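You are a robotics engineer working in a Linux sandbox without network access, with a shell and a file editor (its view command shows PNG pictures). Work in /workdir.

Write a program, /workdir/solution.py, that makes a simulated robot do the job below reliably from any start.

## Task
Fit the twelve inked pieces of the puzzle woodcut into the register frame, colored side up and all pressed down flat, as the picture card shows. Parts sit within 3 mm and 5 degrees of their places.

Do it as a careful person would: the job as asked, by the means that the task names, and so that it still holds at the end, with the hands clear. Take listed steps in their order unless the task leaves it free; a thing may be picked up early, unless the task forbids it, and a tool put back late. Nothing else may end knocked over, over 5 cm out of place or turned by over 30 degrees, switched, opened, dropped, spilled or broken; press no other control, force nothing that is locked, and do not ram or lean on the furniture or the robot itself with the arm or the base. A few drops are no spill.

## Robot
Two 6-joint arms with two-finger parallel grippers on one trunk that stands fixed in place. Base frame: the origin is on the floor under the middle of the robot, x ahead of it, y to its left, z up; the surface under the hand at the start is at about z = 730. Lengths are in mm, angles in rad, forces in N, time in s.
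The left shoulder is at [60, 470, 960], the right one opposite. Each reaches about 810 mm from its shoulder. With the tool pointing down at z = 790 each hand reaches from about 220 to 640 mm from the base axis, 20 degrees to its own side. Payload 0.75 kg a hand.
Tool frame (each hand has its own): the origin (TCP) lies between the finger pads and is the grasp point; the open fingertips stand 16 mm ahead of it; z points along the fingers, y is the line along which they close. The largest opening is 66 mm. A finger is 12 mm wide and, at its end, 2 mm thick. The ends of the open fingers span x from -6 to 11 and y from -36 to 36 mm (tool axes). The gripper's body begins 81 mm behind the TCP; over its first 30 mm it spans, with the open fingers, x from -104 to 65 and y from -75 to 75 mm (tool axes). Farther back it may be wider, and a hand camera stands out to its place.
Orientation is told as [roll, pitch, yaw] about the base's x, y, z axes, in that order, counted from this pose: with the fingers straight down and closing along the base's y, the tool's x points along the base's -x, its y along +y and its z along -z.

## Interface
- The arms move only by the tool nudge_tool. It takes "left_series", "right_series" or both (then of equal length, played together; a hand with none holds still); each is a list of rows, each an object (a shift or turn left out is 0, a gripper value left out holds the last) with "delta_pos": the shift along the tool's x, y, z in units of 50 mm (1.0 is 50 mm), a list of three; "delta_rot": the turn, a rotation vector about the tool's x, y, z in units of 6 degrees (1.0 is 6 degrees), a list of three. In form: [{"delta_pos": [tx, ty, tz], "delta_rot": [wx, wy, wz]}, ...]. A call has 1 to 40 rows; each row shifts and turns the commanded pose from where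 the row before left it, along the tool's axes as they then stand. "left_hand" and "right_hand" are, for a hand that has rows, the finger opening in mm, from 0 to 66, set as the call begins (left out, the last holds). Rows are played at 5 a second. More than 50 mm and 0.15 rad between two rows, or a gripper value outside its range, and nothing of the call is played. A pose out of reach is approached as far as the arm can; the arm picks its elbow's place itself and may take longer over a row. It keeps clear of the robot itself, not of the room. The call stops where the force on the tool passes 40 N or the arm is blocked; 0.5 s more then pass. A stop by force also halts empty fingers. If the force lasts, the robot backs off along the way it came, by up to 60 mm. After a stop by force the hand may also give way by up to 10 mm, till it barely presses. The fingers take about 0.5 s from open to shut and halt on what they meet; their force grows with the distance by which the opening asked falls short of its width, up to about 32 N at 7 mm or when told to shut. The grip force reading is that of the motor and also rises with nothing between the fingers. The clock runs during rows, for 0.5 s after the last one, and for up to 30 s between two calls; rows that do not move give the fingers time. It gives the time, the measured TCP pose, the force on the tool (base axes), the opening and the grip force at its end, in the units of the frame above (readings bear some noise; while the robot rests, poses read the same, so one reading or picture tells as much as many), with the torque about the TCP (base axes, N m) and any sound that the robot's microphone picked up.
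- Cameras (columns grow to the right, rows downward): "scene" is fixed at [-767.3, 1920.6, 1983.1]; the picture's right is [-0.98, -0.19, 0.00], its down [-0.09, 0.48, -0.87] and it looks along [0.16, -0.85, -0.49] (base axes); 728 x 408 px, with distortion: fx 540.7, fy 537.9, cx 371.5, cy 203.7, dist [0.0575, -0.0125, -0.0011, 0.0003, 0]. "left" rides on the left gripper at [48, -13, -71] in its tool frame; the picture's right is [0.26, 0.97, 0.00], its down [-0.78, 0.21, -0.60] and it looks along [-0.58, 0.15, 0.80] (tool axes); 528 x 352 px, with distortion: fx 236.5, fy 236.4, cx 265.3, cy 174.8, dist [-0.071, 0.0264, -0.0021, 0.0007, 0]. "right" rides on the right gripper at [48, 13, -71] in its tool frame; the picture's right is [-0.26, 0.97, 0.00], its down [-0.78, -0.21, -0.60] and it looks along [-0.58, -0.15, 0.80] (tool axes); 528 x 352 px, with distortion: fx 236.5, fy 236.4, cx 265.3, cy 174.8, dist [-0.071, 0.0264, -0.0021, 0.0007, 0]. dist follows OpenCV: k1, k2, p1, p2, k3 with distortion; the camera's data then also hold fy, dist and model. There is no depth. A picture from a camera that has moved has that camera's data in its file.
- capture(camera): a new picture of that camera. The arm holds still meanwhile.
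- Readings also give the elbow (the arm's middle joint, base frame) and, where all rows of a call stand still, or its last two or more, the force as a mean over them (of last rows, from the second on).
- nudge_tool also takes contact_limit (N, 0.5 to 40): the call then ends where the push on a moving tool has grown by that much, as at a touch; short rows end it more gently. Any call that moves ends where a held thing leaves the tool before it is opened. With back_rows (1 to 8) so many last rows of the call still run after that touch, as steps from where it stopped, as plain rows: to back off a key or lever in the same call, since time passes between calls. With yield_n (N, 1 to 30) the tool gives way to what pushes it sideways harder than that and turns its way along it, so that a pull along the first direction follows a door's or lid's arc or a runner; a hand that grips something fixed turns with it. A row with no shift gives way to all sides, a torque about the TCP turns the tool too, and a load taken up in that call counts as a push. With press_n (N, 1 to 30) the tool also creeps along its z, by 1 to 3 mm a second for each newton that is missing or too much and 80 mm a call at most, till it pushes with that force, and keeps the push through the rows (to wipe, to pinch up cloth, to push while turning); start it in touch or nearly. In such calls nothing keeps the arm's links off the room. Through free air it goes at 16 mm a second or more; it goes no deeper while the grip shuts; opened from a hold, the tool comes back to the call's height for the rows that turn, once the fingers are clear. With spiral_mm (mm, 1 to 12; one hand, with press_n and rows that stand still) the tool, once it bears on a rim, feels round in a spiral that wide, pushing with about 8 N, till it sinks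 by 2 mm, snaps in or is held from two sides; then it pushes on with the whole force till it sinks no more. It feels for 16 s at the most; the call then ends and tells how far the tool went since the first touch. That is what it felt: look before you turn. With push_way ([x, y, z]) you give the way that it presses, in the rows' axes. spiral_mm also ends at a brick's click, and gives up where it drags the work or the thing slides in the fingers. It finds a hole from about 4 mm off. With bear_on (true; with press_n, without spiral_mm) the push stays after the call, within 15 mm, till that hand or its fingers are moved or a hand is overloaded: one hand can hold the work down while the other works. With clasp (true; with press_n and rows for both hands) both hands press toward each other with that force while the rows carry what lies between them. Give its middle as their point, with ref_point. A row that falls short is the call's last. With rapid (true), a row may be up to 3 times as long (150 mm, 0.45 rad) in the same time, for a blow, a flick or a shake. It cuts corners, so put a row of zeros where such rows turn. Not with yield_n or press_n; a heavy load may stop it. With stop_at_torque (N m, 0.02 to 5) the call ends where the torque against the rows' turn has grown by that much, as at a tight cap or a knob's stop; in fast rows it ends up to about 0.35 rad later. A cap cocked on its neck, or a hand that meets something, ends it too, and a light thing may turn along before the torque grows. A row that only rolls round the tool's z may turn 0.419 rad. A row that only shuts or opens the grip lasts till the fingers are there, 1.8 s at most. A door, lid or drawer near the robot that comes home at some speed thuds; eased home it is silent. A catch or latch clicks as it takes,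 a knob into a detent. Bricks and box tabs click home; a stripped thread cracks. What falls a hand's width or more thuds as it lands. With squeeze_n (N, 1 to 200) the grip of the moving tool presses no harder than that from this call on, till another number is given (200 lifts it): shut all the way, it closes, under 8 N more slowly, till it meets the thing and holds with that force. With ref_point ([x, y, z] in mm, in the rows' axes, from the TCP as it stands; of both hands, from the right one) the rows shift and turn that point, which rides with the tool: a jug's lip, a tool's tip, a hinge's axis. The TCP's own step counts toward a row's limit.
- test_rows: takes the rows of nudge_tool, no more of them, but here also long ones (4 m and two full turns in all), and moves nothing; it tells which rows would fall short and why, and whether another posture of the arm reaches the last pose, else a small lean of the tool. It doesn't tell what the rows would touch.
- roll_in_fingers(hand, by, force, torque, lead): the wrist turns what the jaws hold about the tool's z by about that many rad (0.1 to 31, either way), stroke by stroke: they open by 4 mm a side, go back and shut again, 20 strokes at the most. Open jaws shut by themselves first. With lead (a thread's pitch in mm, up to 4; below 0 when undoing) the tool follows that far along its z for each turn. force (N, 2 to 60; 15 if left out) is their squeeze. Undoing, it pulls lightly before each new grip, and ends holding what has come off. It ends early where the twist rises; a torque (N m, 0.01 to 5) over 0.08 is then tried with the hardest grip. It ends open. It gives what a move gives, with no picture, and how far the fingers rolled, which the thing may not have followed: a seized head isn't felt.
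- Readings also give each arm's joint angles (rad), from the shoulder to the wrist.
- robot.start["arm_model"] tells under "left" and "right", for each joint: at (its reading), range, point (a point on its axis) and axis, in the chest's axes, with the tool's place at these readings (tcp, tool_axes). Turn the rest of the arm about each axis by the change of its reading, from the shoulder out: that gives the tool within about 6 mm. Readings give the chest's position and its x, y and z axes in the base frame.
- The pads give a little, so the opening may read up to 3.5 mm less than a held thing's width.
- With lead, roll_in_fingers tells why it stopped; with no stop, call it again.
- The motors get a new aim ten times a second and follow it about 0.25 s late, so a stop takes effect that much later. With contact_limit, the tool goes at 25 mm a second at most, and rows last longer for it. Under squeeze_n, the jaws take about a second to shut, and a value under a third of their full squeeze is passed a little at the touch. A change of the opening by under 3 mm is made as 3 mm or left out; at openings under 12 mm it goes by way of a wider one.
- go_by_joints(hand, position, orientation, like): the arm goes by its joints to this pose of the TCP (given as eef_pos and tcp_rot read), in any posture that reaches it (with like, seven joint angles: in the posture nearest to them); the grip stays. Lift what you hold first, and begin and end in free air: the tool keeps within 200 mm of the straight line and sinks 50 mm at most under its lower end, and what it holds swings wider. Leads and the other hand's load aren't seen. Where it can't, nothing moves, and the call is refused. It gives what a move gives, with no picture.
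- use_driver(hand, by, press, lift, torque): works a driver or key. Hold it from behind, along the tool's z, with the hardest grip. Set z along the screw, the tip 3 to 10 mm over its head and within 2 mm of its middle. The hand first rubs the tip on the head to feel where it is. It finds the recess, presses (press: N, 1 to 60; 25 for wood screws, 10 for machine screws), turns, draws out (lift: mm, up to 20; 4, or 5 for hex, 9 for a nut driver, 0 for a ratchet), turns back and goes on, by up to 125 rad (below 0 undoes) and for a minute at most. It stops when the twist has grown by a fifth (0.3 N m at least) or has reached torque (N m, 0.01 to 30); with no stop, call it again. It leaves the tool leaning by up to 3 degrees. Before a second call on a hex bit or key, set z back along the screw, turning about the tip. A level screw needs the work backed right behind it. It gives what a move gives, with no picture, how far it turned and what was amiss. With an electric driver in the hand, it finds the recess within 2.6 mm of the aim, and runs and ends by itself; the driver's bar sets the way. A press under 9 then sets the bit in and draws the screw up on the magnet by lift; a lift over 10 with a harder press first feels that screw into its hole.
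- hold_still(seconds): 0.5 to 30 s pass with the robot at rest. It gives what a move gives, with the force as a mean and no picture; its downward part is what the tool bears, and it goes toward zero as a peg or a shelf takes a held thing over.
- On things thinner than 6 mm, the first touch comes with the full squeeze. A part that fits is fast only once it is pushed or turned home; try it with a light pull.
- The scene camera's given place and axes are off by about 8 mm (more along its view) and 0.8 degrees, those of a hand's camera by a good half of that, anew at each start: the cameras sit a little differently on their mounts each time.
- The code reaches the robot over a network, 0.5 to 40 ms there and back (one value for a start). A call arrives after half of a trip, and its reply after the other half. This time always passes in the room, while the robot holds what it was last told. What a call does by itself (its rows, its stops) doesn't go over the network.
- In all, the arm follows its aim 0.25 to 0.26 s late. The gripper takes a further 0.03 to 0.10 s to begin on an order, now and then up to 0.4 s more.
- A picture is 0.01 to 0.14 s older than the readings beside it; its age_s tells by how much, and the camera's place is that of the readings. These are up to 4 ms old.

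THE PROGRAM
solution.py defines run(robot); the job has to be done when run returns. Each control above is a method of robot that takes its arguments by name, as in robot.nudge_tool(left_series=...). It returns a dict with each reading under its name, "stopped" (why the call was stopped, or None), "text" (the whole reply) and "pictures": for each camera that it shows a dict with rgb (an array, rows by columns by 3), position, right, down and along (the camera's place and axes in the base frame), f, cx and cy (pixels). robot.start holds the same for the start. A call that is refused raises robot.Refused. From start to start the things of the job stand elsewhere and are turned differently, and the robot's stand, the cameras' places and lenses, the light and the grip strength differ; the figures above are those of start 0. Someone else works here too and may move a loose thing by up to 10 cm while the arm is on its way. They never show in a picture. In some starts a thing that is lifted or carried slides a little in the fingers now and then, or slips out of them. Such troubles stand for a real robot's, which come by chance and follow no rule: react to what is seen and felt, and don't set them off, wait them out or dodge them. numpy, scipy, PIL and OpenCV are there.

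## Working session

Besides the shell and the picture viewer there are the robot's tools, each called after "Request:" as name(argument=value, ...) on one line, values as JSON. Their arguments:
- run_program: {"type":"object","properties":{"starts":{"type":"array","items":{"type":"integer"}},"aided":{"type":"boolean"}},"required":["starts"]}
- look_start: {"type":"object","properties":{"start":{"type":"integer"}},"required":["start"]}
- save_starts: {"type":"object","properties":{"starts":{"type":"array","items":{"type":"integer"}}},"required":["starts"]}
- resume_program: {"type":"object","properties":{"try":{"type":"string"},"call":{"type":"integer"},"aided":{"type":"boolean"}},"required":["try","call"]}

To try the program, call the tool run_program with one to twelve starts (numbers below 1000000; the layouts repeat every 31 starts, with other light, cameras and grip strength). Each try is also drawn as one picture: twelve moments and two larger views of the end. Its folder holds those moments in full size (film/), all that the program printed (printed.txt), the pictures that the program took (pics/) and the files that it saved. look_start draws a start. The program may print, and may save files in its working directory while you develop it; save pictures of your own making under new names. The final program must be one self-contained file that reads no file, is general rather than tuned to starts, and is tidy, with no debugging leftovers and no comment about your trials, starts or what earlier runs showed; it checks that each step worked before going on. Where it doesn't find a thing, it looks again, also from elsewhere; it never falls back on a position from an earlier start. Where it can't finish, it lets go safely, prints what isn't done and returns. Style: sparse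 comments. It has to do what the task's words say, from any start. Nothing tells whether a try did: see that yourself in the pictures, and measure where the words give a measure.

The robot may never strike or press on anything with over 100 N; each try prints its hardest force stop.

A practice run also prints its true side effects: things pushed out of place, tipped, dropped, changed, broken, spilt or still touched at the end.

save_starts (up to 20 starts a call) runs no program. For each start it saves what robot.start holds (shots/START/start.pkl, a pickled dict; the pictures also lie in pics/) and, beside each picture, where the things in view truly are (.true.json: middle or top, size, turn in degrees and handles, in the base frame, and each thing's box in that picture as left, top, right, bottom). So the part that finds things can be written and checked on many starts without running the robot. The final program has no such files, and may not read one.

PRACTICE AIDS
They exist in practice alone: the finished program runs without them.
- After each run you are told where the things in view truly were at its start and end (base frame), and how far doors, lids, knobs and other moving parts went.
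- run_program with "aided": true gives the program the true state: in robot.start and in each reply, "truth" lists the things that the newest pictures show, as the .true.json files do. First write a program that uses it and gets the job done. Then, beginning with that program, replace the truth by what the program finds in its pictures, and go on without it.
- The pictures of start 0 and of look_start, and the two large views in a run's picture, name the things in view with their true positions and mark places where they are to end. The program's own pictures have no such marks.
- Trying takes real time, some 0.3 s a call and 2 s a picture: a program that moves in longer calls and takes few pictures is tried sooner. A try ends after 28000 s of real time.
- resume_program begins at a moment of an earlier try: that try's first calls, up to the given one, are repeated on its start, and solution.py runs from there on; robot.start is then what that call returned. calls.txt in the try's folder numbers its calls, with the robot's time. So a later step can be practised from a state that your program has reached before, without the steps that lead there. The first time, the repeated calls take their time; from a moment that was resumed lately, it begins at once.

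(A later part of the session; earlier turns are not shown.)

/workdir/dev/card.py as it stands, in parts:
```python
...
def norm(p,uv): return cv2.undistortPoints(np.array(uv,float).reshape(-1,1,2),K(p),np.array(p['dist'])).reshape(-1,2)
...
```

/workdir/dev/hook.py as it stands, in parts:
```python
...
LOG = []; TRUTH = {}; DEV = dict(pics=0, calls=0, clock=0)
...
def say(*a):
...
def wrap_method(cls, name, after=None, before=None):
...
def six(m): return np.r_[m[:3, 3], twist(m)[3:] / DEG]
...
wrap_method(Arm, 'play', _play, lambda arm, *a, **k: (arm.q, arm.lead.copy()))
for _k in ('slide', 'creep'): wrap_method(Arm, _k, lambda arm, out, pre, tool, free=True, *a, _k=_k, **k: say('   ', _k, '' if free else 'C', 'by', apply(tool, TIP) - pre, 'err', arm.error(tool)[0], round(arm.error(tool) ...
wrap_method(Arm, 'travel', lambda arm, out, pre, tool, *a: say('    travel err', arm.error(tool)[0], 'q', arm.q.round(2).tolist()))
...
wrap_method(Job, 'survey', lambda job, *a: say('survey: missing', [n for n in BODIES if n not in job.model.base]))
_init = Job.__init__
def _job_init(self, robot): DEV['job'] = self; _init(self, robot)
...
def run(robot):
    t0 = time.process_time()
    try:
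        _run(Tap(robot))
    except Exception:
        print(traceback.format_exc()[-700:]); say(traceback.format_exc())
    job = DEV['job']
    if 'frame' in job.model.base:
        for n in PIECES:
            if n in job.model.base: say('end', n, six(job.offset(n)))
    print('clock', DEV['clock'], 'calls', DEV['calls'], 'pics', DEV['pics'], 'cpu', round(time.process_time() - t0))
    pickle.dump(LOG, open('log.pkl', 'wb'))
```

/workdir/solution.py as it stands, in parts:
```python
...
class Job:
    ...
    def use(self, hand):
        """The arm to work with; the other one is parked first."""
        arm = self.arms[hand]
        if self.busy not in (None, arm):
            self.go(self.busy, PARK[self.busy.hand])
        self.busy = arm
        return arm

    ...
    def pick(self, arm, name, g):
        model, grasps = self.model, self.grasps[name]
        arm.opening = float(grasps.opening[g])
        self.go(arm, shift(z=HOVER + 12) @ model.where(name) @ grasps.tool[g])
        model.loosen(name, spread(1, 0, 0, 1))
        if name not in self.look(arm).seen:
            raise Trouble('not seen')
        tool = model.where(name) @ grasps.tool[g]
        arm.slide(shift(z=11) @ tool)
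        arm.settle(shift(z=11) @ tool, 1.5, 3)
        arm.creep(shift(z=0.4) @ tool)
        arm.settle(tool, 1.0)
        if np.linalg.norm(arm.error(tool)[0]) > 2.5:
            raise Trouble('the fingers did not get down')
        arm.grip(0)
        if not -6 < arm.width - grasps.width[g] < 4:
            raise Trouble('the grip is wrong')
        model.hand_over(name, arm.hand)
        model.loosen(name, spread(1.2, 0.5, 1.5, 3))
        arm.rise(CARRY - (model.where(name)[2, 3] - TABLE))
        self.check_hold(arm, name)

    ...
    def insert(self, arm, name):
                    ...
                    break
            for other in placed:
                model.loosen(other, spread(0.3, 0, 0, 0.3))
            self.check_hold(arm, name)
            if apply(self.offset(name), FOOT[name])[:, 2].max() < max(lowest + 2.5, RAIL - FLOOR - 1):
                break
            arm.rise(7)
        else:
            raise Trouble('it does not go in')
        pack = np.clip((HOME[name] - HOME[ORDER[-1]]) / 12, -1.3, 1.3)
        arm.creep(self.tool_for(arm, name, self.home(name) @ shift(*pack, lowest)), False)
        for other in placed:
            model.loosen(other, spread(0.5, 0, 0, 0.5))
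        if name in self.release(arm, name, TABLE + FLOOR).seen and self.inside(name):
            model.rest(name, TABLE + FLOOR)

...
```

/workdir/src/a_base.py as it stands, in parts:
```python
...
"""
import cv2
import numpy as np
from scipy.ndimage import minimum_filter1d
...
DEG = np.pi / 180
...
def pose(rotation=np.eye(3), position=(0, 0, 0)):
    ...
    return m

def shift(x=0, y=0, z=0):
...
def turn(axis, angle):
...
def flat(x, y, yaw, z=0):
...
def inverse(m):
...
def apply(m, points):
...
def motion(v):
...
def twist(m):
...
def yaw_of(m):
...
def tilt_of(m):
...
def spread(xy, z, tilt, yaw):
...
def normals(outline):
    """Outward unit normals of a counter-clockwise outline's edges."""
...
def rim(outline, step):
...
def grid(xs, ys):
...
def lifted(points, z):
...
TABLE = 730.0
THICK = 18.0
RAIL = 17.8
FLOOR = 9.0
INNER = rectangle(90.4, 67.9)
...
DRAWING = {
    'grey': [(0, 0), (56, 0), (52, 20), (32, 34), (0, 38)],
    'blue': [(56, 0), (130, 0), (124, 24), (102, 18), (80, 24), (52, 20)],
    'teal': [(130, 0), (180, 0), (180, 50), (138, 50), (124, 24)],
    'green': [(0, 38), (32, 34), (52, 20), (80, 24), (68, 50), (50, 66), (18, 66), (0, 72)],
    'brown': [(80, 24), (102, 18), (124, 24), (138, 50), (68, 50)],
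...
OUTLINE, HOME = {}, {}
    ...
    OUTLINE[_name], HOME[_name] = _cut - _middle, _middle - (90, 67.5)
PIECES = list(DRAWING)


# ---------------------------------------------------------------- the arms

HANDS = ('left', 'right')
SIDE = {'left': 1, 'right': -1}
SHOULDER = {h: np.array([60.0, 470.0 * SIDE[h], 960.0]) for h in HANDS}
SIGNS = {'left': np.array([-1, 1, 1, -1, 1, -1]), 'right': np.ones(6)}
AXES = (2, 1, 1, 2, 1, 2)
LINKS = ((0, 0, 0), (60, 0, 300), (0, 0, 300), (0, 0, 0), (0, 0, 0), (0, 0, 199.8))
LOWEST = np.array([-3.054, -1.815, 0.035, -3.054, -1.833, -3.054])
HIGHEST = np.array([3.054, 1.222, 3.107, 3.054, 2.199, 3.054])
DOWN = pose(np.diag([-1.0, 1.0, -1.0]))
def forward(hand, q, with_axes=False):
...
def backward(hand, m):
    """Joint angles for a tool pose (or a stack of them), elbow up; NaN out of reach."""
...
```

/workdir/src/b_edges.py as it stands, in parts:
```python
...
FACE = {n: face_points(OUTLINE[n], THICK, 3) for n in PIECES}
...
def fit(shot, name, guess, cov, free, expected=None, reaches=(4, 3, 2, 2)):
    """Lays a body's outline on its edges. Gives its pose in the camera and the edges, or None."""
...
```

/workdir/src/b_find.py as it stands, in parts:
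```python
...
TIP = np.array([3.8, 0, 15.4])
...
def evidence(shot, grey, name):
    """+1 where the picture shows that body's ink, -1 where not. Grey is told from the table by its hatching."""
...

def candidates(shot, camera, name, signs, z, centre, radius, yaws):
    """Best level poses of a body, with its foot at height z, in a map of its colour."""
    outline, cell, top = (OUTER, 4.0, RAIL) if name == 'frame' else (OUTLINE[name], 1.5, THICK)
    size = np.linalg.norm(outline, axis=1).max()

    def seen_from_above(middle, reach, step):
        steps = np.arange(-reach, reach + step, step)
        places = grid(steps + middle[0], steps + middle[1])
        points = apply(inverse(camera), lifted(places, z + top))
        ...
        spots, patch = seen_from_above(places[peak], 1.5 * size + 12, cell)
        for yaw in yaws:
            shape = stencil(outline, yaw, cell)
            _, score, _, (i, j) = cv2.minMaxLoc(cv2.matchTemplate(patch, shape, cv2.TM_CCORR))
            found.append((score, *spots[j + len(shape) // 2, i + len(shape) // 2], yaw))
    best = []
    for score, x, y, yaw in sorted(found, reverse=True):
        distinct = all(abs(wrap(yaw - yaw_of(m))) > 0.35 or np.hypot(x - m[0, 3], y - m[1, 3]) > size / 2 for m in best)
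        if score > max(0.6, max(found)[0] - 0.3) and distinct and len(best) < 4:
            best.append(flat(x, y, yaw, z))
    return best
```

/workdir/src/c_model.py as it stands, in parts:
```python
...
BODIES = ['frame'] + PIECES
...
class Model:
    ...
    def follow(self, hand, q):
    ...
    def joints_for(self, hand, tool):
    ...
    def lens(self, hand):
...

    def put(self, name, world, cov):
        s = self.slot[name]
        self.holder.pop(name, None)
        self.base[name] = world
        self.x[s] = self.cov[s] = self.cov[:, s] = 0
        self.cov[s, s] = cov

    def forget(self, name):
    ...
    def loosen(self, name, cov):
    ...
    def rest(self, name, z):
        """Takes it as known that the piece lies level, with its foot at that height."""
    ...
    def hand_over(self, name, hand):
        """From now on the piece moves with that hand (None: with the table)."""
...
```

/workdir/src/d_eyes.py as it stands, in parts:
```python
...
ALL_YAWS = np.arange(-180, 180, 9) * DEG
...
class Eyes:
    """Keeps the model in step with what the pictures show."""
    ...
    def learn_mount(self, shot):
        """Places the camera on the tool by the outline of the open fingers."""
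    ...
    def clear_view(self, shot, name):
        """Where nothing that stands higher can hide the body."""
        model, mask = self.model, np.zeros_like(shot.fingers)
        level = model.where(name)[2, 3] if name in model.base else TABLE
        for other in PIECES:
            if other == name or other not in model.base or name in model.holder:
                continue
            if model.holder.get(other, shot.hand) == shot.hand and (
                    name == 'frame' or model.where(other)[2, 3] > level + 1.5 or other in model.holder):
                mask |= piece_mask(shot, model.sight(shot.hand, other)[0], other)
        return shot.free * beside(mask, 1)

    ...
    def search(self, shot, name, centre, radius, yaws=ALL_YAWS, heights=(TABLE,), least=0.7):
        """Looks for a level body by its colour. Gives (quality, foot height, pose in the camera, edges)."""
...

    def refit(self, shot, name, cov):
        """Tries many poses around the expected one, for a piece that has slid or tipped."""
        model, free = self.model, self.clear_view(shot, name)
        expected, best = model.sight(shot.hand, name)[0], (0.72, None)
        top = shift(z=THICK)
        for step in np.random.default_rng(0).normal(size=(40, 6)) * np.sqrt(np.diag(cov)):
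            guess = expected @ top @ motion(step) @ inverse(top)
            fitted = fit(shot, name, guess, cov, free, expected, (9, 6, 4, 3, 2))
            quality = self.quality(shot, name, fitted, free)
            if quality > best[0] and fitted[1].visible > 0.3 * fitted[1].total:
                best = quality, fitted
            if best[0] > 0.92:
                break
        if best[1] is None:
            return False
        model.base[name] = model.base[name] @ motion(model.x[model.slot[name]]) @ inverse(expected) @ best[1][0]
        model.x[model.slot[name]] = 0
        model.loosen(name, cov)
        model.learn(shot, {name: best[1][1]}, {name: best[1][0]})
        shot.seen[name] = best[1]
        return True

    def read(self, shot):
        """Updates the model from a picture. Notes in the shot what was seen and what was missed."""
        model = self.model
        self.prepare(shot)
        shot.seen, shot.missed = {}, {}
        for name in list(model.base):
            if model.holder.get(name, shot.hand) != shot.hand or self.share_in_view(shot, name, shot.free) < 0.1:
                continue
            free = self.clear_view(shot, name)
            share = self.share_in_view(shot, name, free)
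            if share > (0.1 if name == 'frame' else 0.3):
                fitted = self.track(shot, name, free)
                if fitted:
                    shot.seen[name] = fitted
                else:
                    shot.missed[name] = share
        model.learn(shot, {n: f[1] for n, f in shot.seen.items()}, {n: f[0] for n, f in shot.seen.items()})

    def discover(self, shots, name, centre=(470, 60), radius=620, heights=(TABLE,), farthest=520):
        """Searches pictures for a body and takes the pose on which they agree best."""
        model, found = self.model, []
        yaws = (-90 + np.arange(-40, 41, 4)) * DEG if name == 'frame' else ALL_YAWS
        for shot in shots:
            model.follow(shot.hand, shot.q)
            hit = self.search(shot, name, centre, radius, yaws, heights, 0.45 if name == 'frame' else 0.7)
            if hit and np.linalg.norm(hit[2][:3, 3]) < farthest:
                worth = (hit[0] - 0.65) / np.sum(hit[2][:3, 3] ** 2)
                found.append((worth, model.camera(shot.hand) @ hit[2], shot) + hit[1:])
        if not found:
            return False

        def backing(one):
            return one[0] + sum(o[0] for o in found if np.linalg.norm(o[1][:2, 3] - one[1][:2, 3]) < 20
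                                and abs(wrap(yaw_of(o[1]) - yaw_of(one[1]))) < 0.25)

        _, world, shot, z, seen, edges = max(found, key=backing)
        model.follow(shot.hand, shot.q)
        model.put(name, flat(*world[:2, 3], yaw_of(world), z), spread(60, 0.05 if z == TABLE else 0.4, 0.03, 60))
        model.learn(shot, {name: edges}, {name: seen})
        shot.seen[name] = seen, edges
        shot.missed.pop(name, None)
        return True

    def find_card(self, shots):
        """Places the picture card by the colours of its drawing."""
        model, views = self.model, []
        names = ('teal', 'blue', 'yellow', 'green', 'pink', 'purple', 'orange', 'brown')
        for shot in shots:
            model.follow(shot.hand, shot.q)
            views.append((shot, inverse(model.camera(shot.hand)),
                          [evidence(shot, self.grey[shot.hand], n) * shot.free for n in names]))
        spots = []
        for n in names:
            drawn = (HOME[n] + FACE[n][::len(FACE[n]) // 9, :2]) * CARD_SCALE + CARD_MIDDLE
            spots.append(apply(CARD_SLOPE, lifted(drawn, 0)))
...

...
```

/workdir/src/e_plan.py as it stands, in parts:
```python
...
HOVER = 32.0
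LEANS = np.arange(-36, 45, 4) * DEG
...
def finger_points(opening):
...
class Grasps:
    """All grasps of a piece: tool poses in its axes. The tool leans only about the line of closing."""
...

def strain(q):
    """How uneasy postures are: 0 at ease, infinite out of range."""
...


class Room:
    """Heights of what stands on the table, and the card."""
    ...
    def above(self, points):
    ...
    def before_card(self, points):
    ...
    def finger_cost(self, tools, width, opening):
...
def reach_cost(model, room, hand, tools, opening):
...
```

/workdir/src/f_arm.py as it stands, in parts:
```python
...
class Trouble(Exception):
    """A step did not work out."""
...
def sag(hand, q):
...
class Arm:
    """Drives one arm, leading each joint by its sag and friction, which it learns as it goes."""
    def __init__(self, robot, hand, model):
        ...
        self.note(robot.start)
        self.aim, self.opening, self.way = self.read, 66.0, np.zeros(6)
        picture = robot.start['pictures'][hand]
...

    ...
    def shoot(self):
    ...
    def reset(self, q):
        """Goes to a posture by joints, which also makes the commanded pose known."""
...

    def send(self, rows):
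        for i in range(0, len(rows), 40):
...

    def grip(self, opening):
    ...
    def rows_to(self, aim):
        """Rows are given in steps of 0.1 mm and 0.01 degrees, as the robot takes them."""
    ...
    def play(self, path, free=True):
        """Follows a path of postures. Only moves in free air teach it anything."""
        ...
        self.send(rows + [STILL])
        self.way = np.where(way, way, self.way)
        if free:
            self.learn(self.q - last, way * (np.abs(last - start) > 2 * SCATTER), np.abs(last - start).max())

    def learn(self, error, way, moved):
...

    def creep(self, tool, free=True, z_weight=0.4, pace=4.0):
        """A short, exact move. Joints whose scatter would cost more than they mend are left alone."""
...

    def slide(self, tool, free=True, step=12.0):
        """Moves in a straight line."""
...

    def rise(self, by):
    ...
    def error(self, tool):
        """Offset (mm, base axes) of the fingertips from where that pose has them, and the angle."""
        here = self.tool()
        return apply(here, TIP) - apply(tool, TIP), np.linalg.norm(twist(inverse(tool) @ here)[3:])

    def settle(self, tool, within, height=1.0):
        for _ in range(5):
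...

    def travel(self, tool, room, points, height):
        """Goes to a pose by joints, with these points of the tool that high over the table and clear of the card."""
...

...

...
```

View /tmp/m.png

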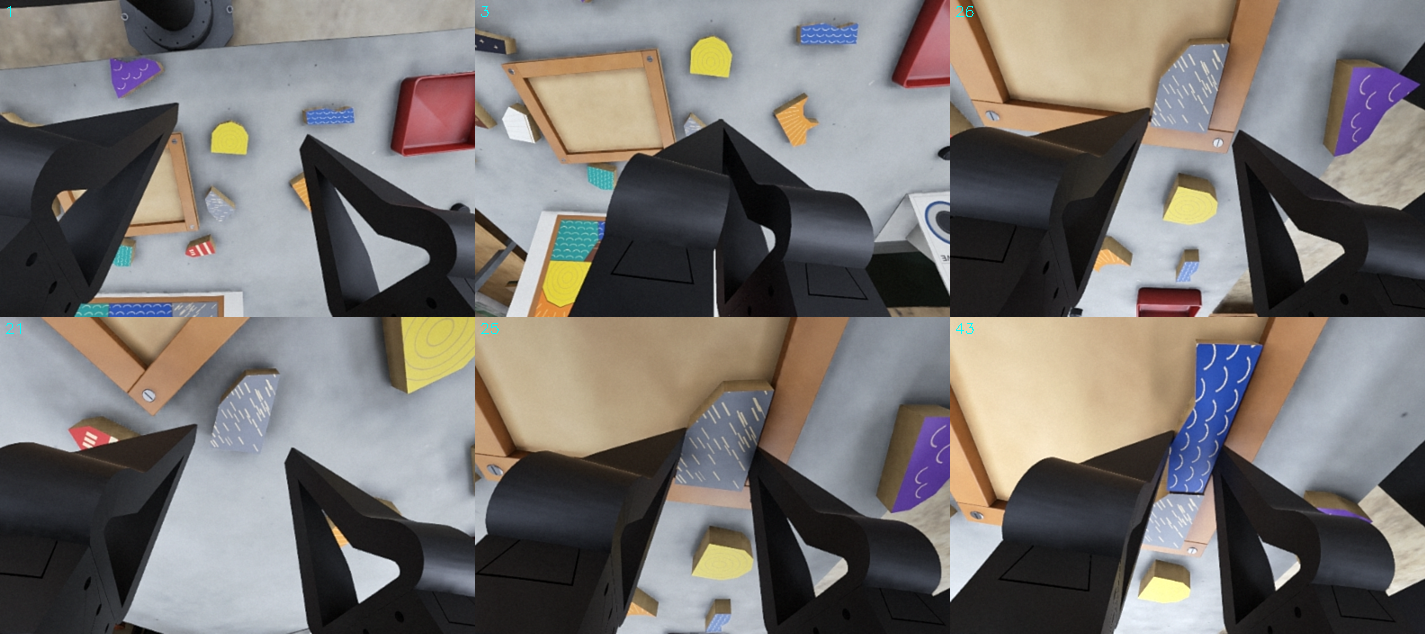

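```bash
cd /workdir; cp -r src /tmp/src_v1; python - <<'EOF'
import re
p='src/f_arm.py'; s=open(p).read()
a=s.index("    def creep("); b=s.index("    def slide(")
s=s[:a]+s[b:]
a=s.index("    def settle("); b=s.index("    def travel(")
s=s[:a]+s[b:]
s=s.replace("self.aim, self.opening, self.way = self.read, 66.0, np.zeros(6)","self.aim, self.opening = self.read, 66.0")
s=s.replace("        self.way = np.where(way, way, self.way)\n","")
s=s.replace('''    def send(self, rows):''','''    def regain(self):
        """A stop leaves the commanded pose unknown: lifts the hand clear and sets it anew."""
        self.aim = forward(self.hand, self.q - sag(self.hand, self.q))
        self.send(self.rows_to(shift(z=40) @ self.aim))
        self.reset(self.q)

    def send(self, rows):''')
s=s.replace('''        """Offset (mm, base axes) of the fingertips from where that pose has them, and the angle."""
        here = self.tool()
        return apply(here, TIP) - apply(tool, TIP), np.linalg.norm(twist(inverse(tool) @ here)[3:])
''','''        """Offset of the fingertips from where that pose has them."""
        return apply(self.tool(), TIP) - apply(tool, TIP)
''')
open(p,'w').write(s)

p='src/a_base.py'; s=open(p).read()
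s=s.replace('''PIECES = list(DRAWING)
''','''PIECES = list(DRAWING)


def borders(name):
    """For each neighbour, outward normal times length of the shared border."""
    points = rim(np.array(DRAWING[name], float), 1)
    steps, out = np.roll(points, -1, 0) - points, normals(points)
    facing = {n: distance(np.array(DRAWING[n], float), points + steps / 2 + out) < 0 for n in PIECES if n != name}
    return {n: np.linalg.norm(steps[f], axis=1) @ out[f] for n, f in facing.items() if f.sum() > 3}


BORDERS = {n: borders(n) for n in PIECES}
''')
open(p,'w').write(s)

p='src/e_plan.py'; s=open(p).read()
s=s.replace('''def strain(q):''','''def stances():
    """Tool poses whose shut fingertips touch the origin, and how awkward they are."""
    for yaw in np.arange(0, 360, 15) * DEG:
        for lean in np.arange(-48, 33, 4) * DEG:
            tip = TIP - (5.2 * np.sign(lean), 0, 0)
            yield (lean / (30 * DEG)) ** 2, turn(2, yaw) @ turn(1, -lean) @ DOWN @ shift(*-tip)


STANCE_COST, STANCES = map(np.array, zip(*stances()))


def strain(q):''')
open(p,'w').write(s)

p='src/d_eyes.py'; s=open(p).read()
a=s.index("    def refit("); b=s.index("    def read(")
s=s[:a]+'''    def refit(self, shot, name, cov, around=None, tries=40):
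        """Tries many poses around the expected one (or these), for a piece that has slid or tipped."""
        model, free, best = self.model, self.clear_view(shot, name), (0.72, None)
        camera, top = model.camera(shot.hand), shift(z=THICK)
        steps = np.random.default_rng(0).normal(size=(tries, 6)) * np.sqrt(np.diag(cov))
        for step, world in product(np.r_[np.zeros((1, 6)), steps], around or [model.where(name)]):
            expected = inverse(camera) @ world
            fitted = fit(shot, name, expected @ top @ motion(step) @ inverse(top), cov, free, expected, (9, 6, 4, 3, 2))
            quality = self.quality(shot, name, fitted, free)
            if quality > best[0] and fitted[1].visible > (0.3 if name in model.holder else 0.5) * fitted[1].total:
                best = quality, fitted
            if best[0] > 0.92:
                break
        if best[1] is None:
            return False
        seen, edges = best[1]
        model.put(name, (model.lens(shot.hand) if name in model.holder else camera) @ seen, cov, name in model.holder)
        model.learn(shot, {name: edges}, {name: seen})
        shot.seen[name] = best[1]
        return True

    def find_tipped(self, shot, name, centre, radius):
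        """Looks for a piece that may lie on other things, level or not."""
        signs = evidence(shot, self.grey[shot.hand], name) * shot.free
        around = candidates(shot, self.model.camera(shot.hand), name, signs, TABLE + 14, centre, radius, ALL_YAWS, 0.35)
        return bool(around) and self.refit(shot, name, spread(4, 9, 13, 8), around)

'''+s[b:]
s=s.replace("level = model.where(name)[2, 3] if name in model.base else TABLE","level = model.where(name)[2, 3] if name in model.base else TABLE + FLOOR + THICK")
open(p,'w').write(s)

p='src/b_find.py'; s=open(p).read()
s=s.replace("def candidates(shot, camera, name, signs, z, centre, radius, yaws):","def candidates(shot, camera, name, signs, z, centre, radius, yaws, least=0.6):")
s=s.replace("score > max(0.6, max","score > max(least, max")
open(p,'w').write(s)

p='src/c_model.py'; s=open(p).read()
s=s.replace('''    def put(self, name, world, cov):
        s = self.slot[name]
        self.holder.pop(name, None)
        self.base[name] = world
''','''    def put(self, name, where, cov, held=False):
        """Sets a body's pose anew: in the world or, if it stays held, on the tool."""
        s = self.slot[name]
        if not held:
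            self.holder.pop(name, None)
        self.base[name] = where
''')
open(p,'w').write(s)
s=open('src/a_base.py').read().replace("import cv2\n","from collections import Counter\nfrom itertools import product\n\nimport cv2\n",1); open('src/a_base.py','w').write(s)
EOF
cat > src/g_job.py <<'EOF'


# ---------------------------------------------------------------- planning

ORDER = ['grey', 'blue', 'teal', 'green', 'brown', 'orange', 'yellow', 'purple', 'black', 'white', 'red', 'pink']
FOOT = {n: lifted(OUTLINE[n], 0) for n in PIECES}
MIDDLE = {n: FACE[n].mean(0) for n in PIECES}
LIP = RAIL - FLOOR


class Planner:
    """Chooses grasps, postures and places from what the model holds."""

    def __init__(self, eyes):
        self.eyes, self.model = eyes, eyes.model
        self.grasps = {n: Grasps(n) for n in PIECES}

    def home(self, name):
        return self.model.where('frame') @ shift(*HOME[name], FLOOR)

    def offset(self, name):
        return inverse(self.home(name)) @ self.model.where(name)

    def near_home(self, name, mm, degrees):
        if name not in self.model.base or name in self.model.holder:
            return False
        m = self.offset(name)
        return np.hypot(*m[:2, 3]) < mm and abs(yaw_of(m)) < degrees * DEG

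    def inside(self, name):
        """Whether the piece lies flat on the frame's floor, at or near its place."""
        return self.near_home(name, 8, 12) and abs(self.offset(name)[2, 3]) < 1.5 and tilt_of(self.offset(name)) < 2 * DEG

    def on_frame(self, name):
        if name not in self.model.base:
            return False
        foot = apply(inverse(self.model.where('frame')) @ self.model.where(name), FOOT[name])
        return distance(INNER, foot).min() < 0

    def outward(self, name):
        """The way in which a piece is packed, to leave room for the neighbours still to come."""
        facing = sum((b for n, b in BORDERS[name].items() if not self.inside(n)), np.zeros(2))
        return np.clip(-facing / 12, -1, 1)

    def stance(self, points, stay, back=np.eye(4)):
        """The easiest (cost, hand, stance) with which the fingertips, set back so far, reach these points."""
        room, options = Room(self.eyes), []
        tools = np.array([shift(*p) @ STANCES @ back for p in points])
        for hand in HANDS:
            cost = reach_cost(self.model, room, hand, tools, 0.0).max(0) + STANCE_COST + 2 * (hand != stay)
            roll = np.nan_to_num(self.model.joints_for(hand, tools[0])[:, 5])
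            cost += 0.4 * np.abs(roll - self.model.q[hand][5])
            options.append((cost.min(), hand, STANCES[cost.argmin()] @ back))
        return min(options, key=lambda option: option[0])

    def pick_costs(self, name, room, where):
        grasps = self.grasps[name]
        tools = where @ grasps.tool
        cost = np.array([reach_cost(self.model, room, h, tools, grasps.opening) for h in HANDS])
        return cost + room.finger_cost(tools, grasps.width, grasps.opening)

    def place_costs(self, name, room):
        grasps = self.grasps[name]
        tools = self.home(name) @ grasps.tool
        cost = 1.5 * np.array([reach_cost(self.model, room, h, tools, grasps.opening) for h in HANDS])
        return cost + np.minimum(room.finger_cost(tools, grasps.width + 4, grasps.opening), 1.0)

    def stages(self, name, room):
        """Level poses on free table near the frame."""
        frame = self.model.where('frame')
        spots = grid(np.arange(-170, 131, 20), np.arange(-320, 321, 20)).reshape(-1, 2) + frame[:2, 3]
        free = cv2.distanceTransform(np.uint8(room.heights < TABLE + 1), cv2.DIST_L2, 5)
        cells = np.int32(spots - room.CORNER)
        gap = np.minimum(free[cells[:, 1], cells[:, 0]], room.before_card(lifted(spots, TABLE)) - 10)
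        spots = spots[gap > np.linalg.norm(OUTLINE[name], axis=1).max() + 12]
        return np.array([flat(*s, yaw, TABLE) for s in spots for yaw in np.arange(0, 360, 30) * DEG]).reshape(-1, 4, 4)

    def plan(self, name, shunned):
        """Gives (hand, grasp, pose to set the piece down for a new grasp or None), or None if it can't be pinched."""
        grasps, room, where = self.grasps[name], Room(self.eyes, name), self.model.where(name)
        pick, place = self.pick_costs(name, room, where) + shunned, self.place_costs(name, room)
        if not np.isfinite(pick).any():
            return None
        direct = pick + place + grasps.cost
        h, g = np.unravel_index(direct.argmin(), direct.shape)
        best = (direct[h, g], HANDS[h], g, None)
        first, second = 0.5 * (pick + grasps.cost), place + grasps.cost
        stages = self.stages(name, room)
        if best[0] > second.min() + first.min() + 4 and len(stages):

            def leg(cost):
                options = [(h, g) for h in (0, 1) for g in np.argsort(cost[h])[:10]]
                return options, np.array([cost[h, g] + reach_cost(
                    self.model, room, HANDS[h], stages @ grasps.tool[g], grasps.opening[g]) for h, g in options])

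            (options, there), (_, on) = leg(first), leg(second)
            detour = sum(np.linalg.norm(stages[:, :2, 3] - m[:2, 3], axis=1) for m in (where, self.home(name)))
            total = there.min(0) + on.min(0) + detour / 500 + 3
            s = total.argmin()
            h, g = options[there[:, s].argmin()]
            best = min(best, (total[s], HANDS[h], g, stages[s]), key=lambda option: option[0])
        return best[1:] if np.isfinite(best[0]) else None

    def way_out(self, name, stay):
        """A drag that brings a piece to where it can be pinched."""
        room, where = Room(self.eyes, name, 0), self.model.where(name)
        outline = apply(where, lifted(rim(OUTLINE[name], 4), 0))
        point, options = apply(where, MIDDLE[name]), []
        for angle in np.arange(0, 360, 20) * DEG:
            way = np.array([np.cos(angle), np.sin(angle), 0])
            clear = (room.above(outline + np.arange(3, 150, 3)[:, None, None] * way) > -3).all(1)
            for length in np.arange(15, 3 * np.cumprod(clear).sum() - 5, 15):
                moves = [(length + more) * way for more in (-6, 6)]
                cost = max((self.pick_costs(name, room, shift(*m) @ where) + self.grasps[name].cost).min() for m in moves)
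                options.append((cost + length / 60, angle, length * way))
        for cost, _, move in sorted(options, key=lambda option: option[:2])[:20]:
            if np.isfinite(cost + self.stance([point, point + move], stay)[0]):
                return move
        raise Trouble('there is no way to take it')

    def entry(self, name):
        """The pose over the piece's place with the most room around it, and that room."""
        cell, half = 0.1, np.abs(OUTLINE[name]).max(0) + 14
        back = inverse(self.home(name))

        def corners(where, outline):
            return [np.int32((apply(back @ where, lifted(outline, 0))[:, :2] + half) / cell * 16)]

        free = np.zeros(np.int32(2 * half[::-1] / cell), np.uint8)
        cv2.fillPoly(free, corners(self.model.where('frame'), INNER), 1, shift=4)
        for other in PIECES:
            if other != name and self.inside(other):
                cv2.fillPoly(free, corners(self.model.where(other), OUTLINE[other]), 0, shift=4)
        gaps = cell * (cv2.distanceTransform(free, cv2.DIST_L2, 5) - cv2.distanceTransform(1 - free, cv2.DIST_L2, 5))
        moves, points = grid(*[np.arange(-6, 6.1, 0.25)] * 2).reshape(-1, 2), lifted(rim(OUTLINE[name], 1.2), 0)
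        best = []
        for yaw in np.arange(-4, 4.1, 0.5) * DEG:
            cells = np.int32((apply(turn(2, yaw), points)[:, :2] + moves[:, None] + half) / cell + 0.5)
            gap = gaps[cells[..., 1], cells[..., 0]].min(1)
            score = np.minimum(gap, 3.2) - 0.12 * np.linalg.norm(moves, axis=1) - 0.1 * abs(yaw) / DEG
            best.append((score.max(), gap[score.argmax()], *moves[score.argmax()], yaw))
        _, gap, x, y, yaw = max(best)
        return self.home(name) @ flat(x, y, yaw), gap
EOF
cat > src/h_job.py <<'EOF'


# ---------------------------------------------------------------- the job

CARRY, CRUISE = 40.0, 55.0
PRESS = 6.0
TRIES = 12
LEVELS = TABLE + np.array([0, FLOOR, THICK, FLOOR + THICK])


def view(hand, x, y, lean, z=1040):
    rotation = turn(2, -0.26 * SIDE[hand]) @ turn(1, -lean * DEG) @ DOWN
    return shift(x, y, z) @ rotation @ shift(-48, 13 * SIDE[hand], 71)


SWEEP = [(270, -14), (300, 2), (340, 16), (390, 28)]
SURVEY = {h: [view(h, x, a, lean) for x, lean in SWEEP] + [view(h, x, b, lean) for x, lean in SWEEP[::-1]]
          for h, a, b in (('left', 170, 430), ('right', -360, -100))}
CLOSER = {h: [view(h, x, y, lean, 950) for i, y in enumerate(ys)
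              for x, lean in [(250, -16), (310, -10), (380, -4), (440, 6)][::(-1) ** i]]
          for h, ys in (('left', (60, 280, 500)), ('right', (-460, -280, -100)))}
PARK = {h: shift(300, 430 * SIDE[h], 960) @ DOWN for h in HANDS}


class Job(Planner):
    def __init__(self, robot):
        super().__init__(Eyes())
        self.robot = robot
        self.arms = {h: Arm(robot, h, self.model) for h in HANDS}
        self.arm = self.arms['right']
        self.unsure, self.tries, self.nudges = set(), Counter(), Counter()
        self.shunned = {n: np.zeros((2, len(self.grasps[n].cost))) for n in PIECES}

    # -- getting about

    def use(self, hand):
        """The arm to work with; the other one is parked first."""
        if self.arm.hand != hand:
            self.go(PARK[self.arm.hand])
            self.arm = self.arms[hand]
        return self.arm

    def go(self, tool):
        arm, room = self.arm, Room(self.eyes)
        for name in self.model.holder:
            return arm.travel(tool, room, apply(inverse(arm.tool()) @ self.model.where(name), FOOT[name]), CARRY)
        arm.travel(tool, room, finger_points(max(arm.width, arm.opening)), CRUISE)

    # -- looking

    def look(self):
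        shot = self.arm.shoot()
        self.eyes.read(shot)
        for name in self.unsure & set(shot.seen):
            self.accept(name)
        return shot

    def accept(self, name):
        """Takes a sighting as good; a piece that seems to lie level does so."""
        self.unsure.discard(name)
        where = self.model.where(name)
        level = LEVELS[np.abs(LEVELS - where[2, 3]).argmin()]
        if name not in self.model.holder and abs(where[2, 3] - level) < 2.5 and tilt_of(where) < 3.5 * DEG:
            self.model.rest(name, level)

    def disturb(self, names, cov):
        for name in names:
            self.model.loosen(name, cov)
            self.unsure.add(name)

    def survey(self):
        for hand in ('right', 'left'):
            self.arms[hand].reset(backward(hand, SURVEY[hand][0]))
        shots = []
        for hand, arm in self.arms.items():
            mounts = 0
            for i, tool in enumerate(SURVEY[hand]):
                goal = backward(hand, tool)
                arm.opening = 0.0 if i else 66.0
                arm.play(np.linspace(arm.q, goal, 3 + int(np.abs(goal - arm.q).max() / 0.1))[1:])
                if i in (0, 7) or (i in (1, 6) and not mounts):
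                    if arm.width < 60:
                        arm.grip(66)
                    mounts += self.eyes.learn_mount(arm.shoot())
                if arm.width > 3:
                    arm.grip(0)
                shots.append(arm.shoot())
        self.eyes.survey(shots)

    def inspect(self, point, distance=110):
        """Looks at a point from so far beyond the fingertips."""
        cost, hand, stance = self.stance([point], self.arm.hand, shift(0.27 * distance - 21, 0, -distance))
        if not np.isfinite(cost):
            raise Trouble('there is no view of it')
        self.use(hand).opening = 0.0
        self.go(shift(*point) @ stance)
        return self.look()

    def spot(self, shot, name, last):
        """Finds a piece in a picture, near the pose it last had."""
        eyes = self.eyes
        if name in self.model.base:
            self.model.forget(name)
        found = (eyes.discover([shot], name, last[:2, 3], 160, LEVELS, least=0.85)
                 or eyes.refit(shot, name, spread(3, 4, 8, 5), [last])
                 or eyes.find_tipped(shot, name, last[:2, 3], 120)
                 or eyes.discover([shot], name, last[:2, 3], 160, LEVELS))
        if found:
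            self.accept(name)
        return found

    def locate(self, name):
        """Looks for a piece where it was last, then around there, then all over the table."""
        if name in self.model.base:
            last = self.model.where(name)
            for distance, aside in ((90, 0), (190, 0), (130, 70), (130, -70)):
                shot = self.inspect(apply(last, MIDDLE[name]) + (0, aside, 0), distance)
                if name in shot.seen or self.spot(shot, name, last):
                    return
        for hand in sorted(HANDS, key=lambda h: h != self.arm.hand):
            self.use(hand).opening = 0.0
            for tool in CLOSER[hand]:
                self.go(tool)
                shot = self.look()
                for missing in [n for n in PIECES if n not in self.model.base]:
                    if self.eyes.discover([shot], missing, heights=LEVELS[:2]):
                        self.unsure.discard(missing)
                if name in self.model.base:
                    return
        raise Trouble('it is not to be seen')

    def confirm(self, names):
        """Sees to it that these pieces have been seen since they were last touched."""
        for name in names:
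            if name in self.unsure:
                self.locate(name)

    # -- handling

    def tool_for(self, name, where):
        return where @ inverse(self.model.where(name)) @ self.arm.tool()

    def check_hold(self, name):
        if self.arm.width < 8:
            raise Trouble('it has slipped out')
        self.model.loosen(name, spread(0.3, 0.3, 0.7, 0.5))
        shot = self.look()
        if name not in shot.seen and not self.eyes.refit(shot, name, spread(3, 2.5, 7, 6)):
            raise Trouble('it is not seen in the hand')

    def check_place(self, name):
        """Looks at the piece under the hand. Gives whether it lies as it was thought to."""
        model, eyes = self.model, self.eyes
        last = model.where(name)
        model.loosen(name, spread(1, 0, 0, 1))
        shot = self.look()
        if name not in shot.seen:
            if not self.spot(shot, name, last):
                model.put(name, last, spread(3, 0.5, 0.5, 3))
                self.unsure.add(name)
                return False
        elif tilt_of(last) < 2 * DEG:
            turned = eyes.search(shot, name, last[:2, 3], 10, yaw_of(last) + np.arange(36, 330, 9) * DEG, (last[2, 3],), 0.5)
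            if turned and turned[0] > eyes.quality(shot, name, shot.seen[name], shot.free) + 0.03:
                eyes.adopt(shot, name, *turned[1:])
        change = inverse(last) @ model.where(name)
        return np.linalg.norm(change[:3, 3]) < 10 and np.linalg.norm(twist(change)[3:]) < 10 * DEG

    def pick(self, name, g):
        """Gives False if the piece has to be planned for anew."""
        arm, model, grasps = self.arm, self.model, self.grasps[name]
        arm.opening = float(grasps.opening[g])
        self.go(shift(z=HOVER + 12) @ model.where(name) @ grasps.tool[g])
        if not self.check_place(name):
            return False
        tool = model.where(name) @ grasps.tool[g]
        self.disturb([name], spread(0.3, 0, 0, 0.3))
        for _ in range(3):
            arm.slide(shift(z=12) @ tool)
            arm.slide(tool, False)
            if np.linalg.norm(arm.error(tool) * (1, 1, 1.3)) < 2.4:
                break
        else:
            raise Trouble('the fingers do not get down')
        arm.grip(0)
        if not -6 < arm.width - grasps.width[g] < 4:
            raise Trouble('the grip is wrong')
        model.hand_over(name, arm.hand)
        model.loosen(name, spread(1.2, 0.5, 1.5, 3))
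        arm.rise(max(TABLE + CARRY - model.where(name)[2, 3], 20))
        self.check_hold(name)
        return True

    def release(self, name, z):
        arm, model = self.arm, self.model
        model.hand_over(name, None)
        where = model.where(name)
        model.base[name] = flat(*where[:2, 3], yaw_of(where), z)
        self.disturb([name], spread(1, 1.5, 2.5, 1.5))
        arm.grip(min(arm.width + 12, 66))
        arm.rise(HOVER + 6)
        self.look()

    def set_down(self, name, where):
        self.go(self.tool_for(name, shift(z=CARRY) @ where))
        self.check_hold(name)
        self.arm.slide(self.tool_for(name, shift(z=10) @ where))
        self.arm.slide(self.tool_for(name, where), False)
        self.release(name, TABLE)

    def put_aside(self, name):
        """Sets the held piece on the nearest free spot, level or else as it hangs."""
        arm, model, room = self.arm, self.model, Room(self.eyes)
        where, stages = model.where(name), self.stages(name, room)
        hanging = turn(2, -yaw_of(where)) @ pose(where[:3, :3])
        hanging = shift(z=-apply(hanging, FOOT[name])[:, 2].min()) @ hanging
        goals = np.r_[stages, stages @ hanging]
        cost = reach_cost(model, room, arm.hand, goals @ inverse(where) @ arm.tool(), arm.width)
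        cost += np.linalg.norm(goals[:, :3] - where[:3], axis=1) @ (0.5, 0.5, -4, 0.01)
        if not np.isfinite(cost).any():
            raise Trouble('there is no room for it')
        tool = self.tool_for(name, goals[cost.argmin()])
        self.go(shift(z=CARRY) @ tool)
        arm.slide(shift(z=10) @ tool)
        arm.slide(tool, False)
        self.release(name, TABLE)

    def sink(self, name, level):
        """Lowers the held piece into its gap. Gives the height at which it hangs there, or None if it met a rim."""
        arm, entry = self.arm, self.entry(name)[0]
        tool = self.tool_for(name, entry)
        fingers = apply(tool, np.concatenate([finger_points(arm.width + w) for w in (0, 6, 13)]))
        lowest = max(0.8, 1.5 - Room(self.eyes, margin=4).above(fingers).min())
        for z in [level - 4.5] * int(level - 4.5 > lowest + 3) + [lowest]:
            arm.slide(shift(z=z) @ tool, False)
            if arm.error(shift(z=z) @ tool)[2] > 2.6:
                break
        self.disturb([n for n in PIECES if self.inside(n)], spread(0.3, 0, 0, 0.3))
        self.check_hold(name)
        heights = apply(self.offset(name), FOOT[name])[:, 2]
        return lowest if heights.max() < min(max(lowest + 3, LIP - 1.5), level - 1.5) else None

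    def insert(self, name):
        arm, model = self.arm, self.model
        level = THICK if any(map(self.inside, BORDERS[name])) else LIP
        self.go(self.tool_for(name, shift(z=CARRY - FLOOR) @ self.home(name)))
        self.check_hold(name)
        for _ in range(6):
            arm.slide(self.tool_for(name, shift(z=level + 7) @ self.entry(name)[0]))
            self.check_hold(name)
            z = self.sink(name, level)
            if z is not None:
                break
            arm.rise(CARRY - FLOOR + 3 - self.offset(name)[2, 3])
            self.check_hold(name)
        else:
            raise Trouble('it does not go in')
        pack = 2.4 * self.outward(name)
        if z > LIP - 3.5:
            spot = HOME[name] + OUTLINE[name]
            pack = np.clip(pack, INNER[0] + 1.3 - spot.min(0), INNER[2] - 1.3 - spot.max(0))
        if np.abs(self.outward(name)).max() > 0:
            arm.slide(self.tool_for(name, self.home(name) @ shift(*pack, z)), False)
        self.disturb([n for n in PIECES if self.inside(n)], spread(0.6, 0, 0, 0.6))
        self.release(name, TABLE + FLOOR)

    def drag(self, name, move):
        """Presses on a piece with the shut fingertips and takes it along by that much."""
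        model, length = self.model, np.linalg.norm(move)
        way = model.where(name)[:3, :3].T @ move / max(length, 1e-6)
        spots = MIDDLE[name] - np.outer(np.arange(8), way)
        spot = spots[max(np.sum(distance(OUTLINE[name], spots) < -7) - 1, 0)]
        point = apply(model.where(name), spot)
        cost, hand, stance = self.stance([point, point + move], self.arm.hand)
        if not np.isfinite(cost):
            raise Trouble('it is out of reach')
        arm = self.use(hand)
        arm.opening = 0.0
        self.go(shift(*point) @ shift(z=HOVER) @ stance)
        self.look()
        tool = shift(*apply(model.where(name), spot)) @ stance
        sink = min(max(self.offset(name)[2, 3], 0), 8) if self.near_home(name, 15, 25) else 0
        arm.slide(shift(z=8) @ tool)
        arm.slide(shift(z=-PRESS) @ tool, False)
        if length:
            arm.slide(shift(*move) @ shift(z=-PRESS - sink) @ tool, False, 6)
        moved = arm.error(tool) * (1, 1, 0)
        model.base[name] = shift(*moved) @ model.base[name]
        self.disturb([n for n in BORDERS[name] if self.inside(n)], spread(0.4, 0, 0, 0.4))
        self.disturb([name], spread(1 + length / 8, 0.3 + sink, 0.3 + sink, 1 + length / 6))
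        arm.rise(HOVER)

    def drag_home(self, name, beyond):
        """Drags a piece to its place and, as the arm gives, a little farther."""
        move = apply(self.home(name), lifted(beyond, THICK)) - apply(self.model.where(name), np.array([0, 0, THICK]))
        move[2] = 0
        self.drag(name, move * (1 + 1.5 / max(np.linalg.norm(move), 0.1)))

    def make_room(self, name):
        """Packs the neighbours if they leave too tight a gap."""
        near = [n for n in BORDERS[name] if self.inside(n)]
        self.confirm(near)
        while near and self.entry(name)[1] < 0.9:
            other = min(near, key=lambda n: self.offset(n)[:2, 3] @ self.outward(n) / np.abs(self.outward(n)).sum())
            near.remove(other)
            self.drag_home(other, 2 * self.outward(other))
            self.confirm([other] + near)

    def handle(self, name):
        if name in self.unsure or name not in self.model.base:
            self.locate(name)
        if self.inside(name):
            return
        if self.near_home(name, 12, 15) and self.nudges[name] < 2:
            self.nudges[name] += 1
            return self.drag_home(name, np.zeros(2))
        if not self.on_frame(name):
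            self.make_room(name)
        plan = self.plan(name, self.shunned[name])
        if plan is None:
            return self.drag(name, self.way_out(name, self.arm.hand))
        hand, g, stage = plan
        self.use(hand)
        try:
            if self.pick(name, g):
                self.nudges[name] = 0
                self.insert(name) if stage is None else self.set_down(name, stage)
        except Trouble:
            kind = g - g % len(LEANS)
            self.shunned[name][HANDS.index(hand), kind:kind + len(LEANS)] += 2
            raise

    def recover(self):
        """Leaves the hand empty and clear, wherever a step broke off."""
        arm, model = self.arm, self.model
        for name in list(model.holder):
            if arm.width < 8:
                where = model.where(name)
                model.put(name, flat(*where[:2, 3], yaw_of(where), TABLE), spread(15, 0.1, 0.1, 15))
                self.unsure.add(name)
        if not model.holder and arm.width > 8 and arm.opening == 0:
            arm.aim = arm.read if arm.aim is None else arm.aim
            arm.grip(min(arm.width + 12, 66))
        if arm.aim is None:
            arm.regain()
        for name in list(model.holder):
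            self.put_aside(name)

    def attempt(self, step, *arguments):
        try:
            return step(*arguments)
        except (Trouble, self.robot.Refused):
            pass
        for _ in range(3):
            try:
                return self.recover()
            except (Trouble, self.robot.Refused):
                pass

    def next_piece(self):
        left = [n for n in ORDER if not self.inside(n) and self.tries[n] < TRIES]
        return min(left, key=lambda n: not self.on_frame(n), default=None)

    def press(self, name):
        if self.near_home(name, 2.0, 90):
            self.drag(name, np.zeros(3))
        else:
            self.drag_home(name, np.zeros(2))

    def work(self):
        self.survey()
        pressed = set()
        for _ in range(5):
            while name := self.next_piece():
                self.tries[name] += 1
                pressed.discard(name)
                self.attempt(self.handle, name)
            todo = [n for n in ORDER if self.inside(n) and not (n in pressed and self.near_home(n, 2.4, 4))]
            if not todo:
                break
            for name in todo:
                self.attempt(self.press, name)
                pressed.add(name)
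            self.attempt(self.confirm, ORDER)
        self.go(PARK[self.arm.hand])


def run(robot):
    Job(robot).work()
EOF
python - <<'EOF'
p='/workdir/src/d_eyes.py'; s=open(p).read()
s=s.replace("heights=(TABLE,), farthest=520):","heights=(TABLE,), farthest=520, least=0.7):")
s=s.replace("if hit and np.linalg.norm(hit[2][:3, 3]) < farthest:","if hit and hit[0] > least and np.linalg.norm(hit[2][:3, 3]) < farthest:")
a=s.index("        _, world, shot, z, seen, edges = max(found"); b=s.index("    def find_card")
s=s[:a]+'''        _, _, shot, *hit = max(found, key=backing)
        self.adopt(shot, name, *hit)
        return True

    def adopt(self, shot, name, z, seen, edges):
        """Takes a level body into the model as a search has found it."""
        model = self.model
        model.follow(shot.hand, shot.q)
        world = model.camera(shot.hand) @ seen
        model.put(name, flat(*world[:2, 3], yaw_of(world), z), spread(60, 0.05 if z == TABLE else 0.4, 0.03, 60))
        model.learn(shot, {name: edges}, {name: seen})
        shot.seen[name] = seen, edges
        shot.missed.pop(name, None)

'''+s[b:]
open(p,'w').write(s)
p='/workdir/dev/hook.py'; s=open(p).read()
a=s.index("for _k in ('slide', 'creep')"); b=s.index("_init = Job.__init__")
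s=s[:a]+'''wrap_method(Arm, 'slide', lambda arm, out, pre, tool, free=True, *a, **k: say('    slide', '' if free else 'C', 'by', apply(tool, TIP) - pre, 'err', arm.error(tool), 'F', DEV['reply'][arm.hand + '_ft_force']), lambda arm, *a, **k: apply(arm.tool(), TIP))
wrap_method(Arm, 'travel', lambda arm, out, pre, tool, *a: say('    travel', arm.hand, 'err', arm.error(tool), 'q', arm.q.round(2).tolist()))
wrap_method(Arm, 'grip', lambda arm, out, pre, o: say('    grip', round(o, 1), '->', arm.width, DEV['reply'][arm.hand + '_grip_force']))
def _look(job, shot, pre):
    LOG[-1]['after'] = {n: job.model.where(n) for n in job.model.base}
    say('  look', shot.hand, 'seen', ' '.join(shot.seen), '| missed', {n: round(float(v), 2) for n, v in shot.missed.items()})
wrap_method(Job, 'look', _look)
def tr(n):
    t = DEV['truth'].get(n)
    return '' if not t else f"true {np.array(t['centre'])} yaw {t['yaw']} tilt {t.get('tilt')}"
def at(job, n):
    if n not in job.model.base: return 'unknown'
    return f"off {six(job.offset(n))}" if job.on_frame(n) else f"at {six(job.model.where(n))}"
wrap_method(Job, 'check_hold', lambda job, out, pre, name: say('  hold', name, 'change', six(inverse(pre) @ job.model.where(name)), at(job, name), tr(name)), lambda job, name: job.model.where(name))
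for _k in ('refit', 'find_tipped'): wrap_method(Eyes, _k, lambda e, out, pre, shot, name, *a, _k=_k: say('  ' + _k, name, out))
wrap_method(Job, 'entry', lambda job, out, pre, name: say('  entry', name, six(inverse(job.home(name)) @ out[0])[[0, 1, 5]], 'gap', round(float(out[1]), 2)))
def _plan(job, out, pre, name, *a):
    if out is None: return say('PLAN', name, None)
    h, g, st = out[:3]; G = job.grasps[name]
    say('PLAN', name, h, 'g', g, 'cost', G.cost[g].round(1), 'w', G.width[g].round(1), 'lean', round(LEANS[g % len(LEANS)] / DEG), at(job, name), 'stage', None if st is None else st[:2, 3])
wrap_method(Job, 'plan', _plan)
wrap_method(Job, 'release', lambda job, out, pre, name, *a: say('  RELEASED', name, at(job, name), 'unsure' * (name in job.unsure), tr(name)))
wrap_method(Job, 'sink', lambda job, out, pre, name, *a: say('  SINK', name, out))
wrap_method(Job, 'spot', lambda job, out, pre, shot, name, *a: say('  SPOT', name, out, at(job, name), tr(name)))
wrap_method(Job, 'check_place', lambda job, out, pre, name: say('  place' if out else '  MOVED', name, at(job, name), tr(name)))
wrap_method(Job, 'locate', lambda job, out, pre, name: say('  located', name, at(job, name), tr(name)))
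wrap_method(Job, 'drag', None, lambda job, name, move: say('DRAG' if move.any() else 'PRESS', name, move, at(job, name)))
wrap_method(Job, 'put_aside', None, lambda job, name: say('ASIDE', name))
wrap_method(Job, 'survey', lambda job, *a: say('SURVEY: missing', [n for n in BODIES if n not in job.model.base]))
Trouble.__init__ = lambda s, m: say('TROUBLE', m)
'''+s[b:]
s=s.replace("say('end', n, six(job.offset(n)))","say('end', n, at(job, n))")
s=s.replace("    print('clock'","    ev = [l.split('] ')[1].split()[0] for l in open('notes.txt') if '] ' in l and l.startswith('[')]\n    print({k: v for k, v in Counter(ev).items() if k.isupper()}, 'inside', sum(map(job.inside, PIECES)))\n    print('clock'")
open(p,'w').write(s)
EOF
dev/build.sh; cd dev; python - <<'EOF'
from env import *
for n in PIECES: print(n,{k:v.round() .tolist() for k,v in BORDERS[n].items()})
for h in HANDS: print([np.round(strain(backward(h,t)),1) for t in CLOSER[h]])
EOF
```

```text
1853 solution.py
grey {'blue': [20.0, 4.0], 'green': [18.0, 52.0]}
blue {'grey': [-20.0, -4.0], 'teal': [24.0, 6.0], 'green': [-4.0, 28.0], 'brown': [0.0, 44.0]}
teal {'blue': [-24.0, -6.0], 'brown': [-25.0, 14.0], 'yellow': [-1.0, 42.0]}
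green {'grey': [-18.0, -52.0], 'blue': [4.0, -28.0], 'brown': [26.0, 12.0], 'pink': [16.0, 18.0], 'red': [0.0, 32.0], 'black': [6.0, 18.0]}
brown {'blue': [0.0, -44.0], 'teal': [26.0, -14.0], 'green': [-26.0, -12.0], 'yellow': [0.0, 12.0], 'white': [0.0, 42.0], 'pink': [0.0, 16.0]}
yellow {'teal': [0.0, -42.0], 'brown': [0.0, -12.0], 'white': [-31.0, 1.0], 'orange': [-0.0, 53.0]}
white {'brown': [0.0, -42.0], 'yellow': [31.0, 0.0], 'pink': [-38.0, 0.0], 'purple': [-26.0, 18.0], 'orange': [33.0, 24.0]}
pink {'green': [-16.0, -18.0], 'brown': [0.0, -16.0], 'white': [38.0, 0.0], 'red': [-44.0, -4.0], 'purple': [22.0, 38.0]}
red {'green': [0.0, -32.0], 'pink': [44.0, 4.0], 'black': [-56.0, 16.0], 'purple': [12.0, 12.0]}
black {'green': [-6.0, -18.0], 'red': [56.0, -16.0], 'purple': [13.0, 0.0]}
purple {'white': [26.0, -18.0], 'pink': [-22.0, -38.0], 'red': [-12.0, -12.0], 'black': [-13.0, 0.0], 'orange': [21.0, -6.0]}
orange {'yellow': [0.0, -54.0], 'white': [-34.0, -24.0], 'purple': [-21.0, 6.0]}
[np.float64(0.0), np.float64(0.0), np.float64(0.1), np.float64(2.1), np.float64(0.0), np.float64(0.0), np.float64(0.0), np.float64(0.0), np.float64(0.0), np.float64(0.0), np.float64(0.0), np.float64(0.0)]
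[np.float64(0.0), np.float64(0.0), np.float64(0.0), np.float64(0.0), np.float64(0.0), np.float64(0.0), np.float64(0.0), np.float64(0.0), np.float64(0.0), np.float64(0.0), np.float64(0.0), np.float64(0.0)]
```

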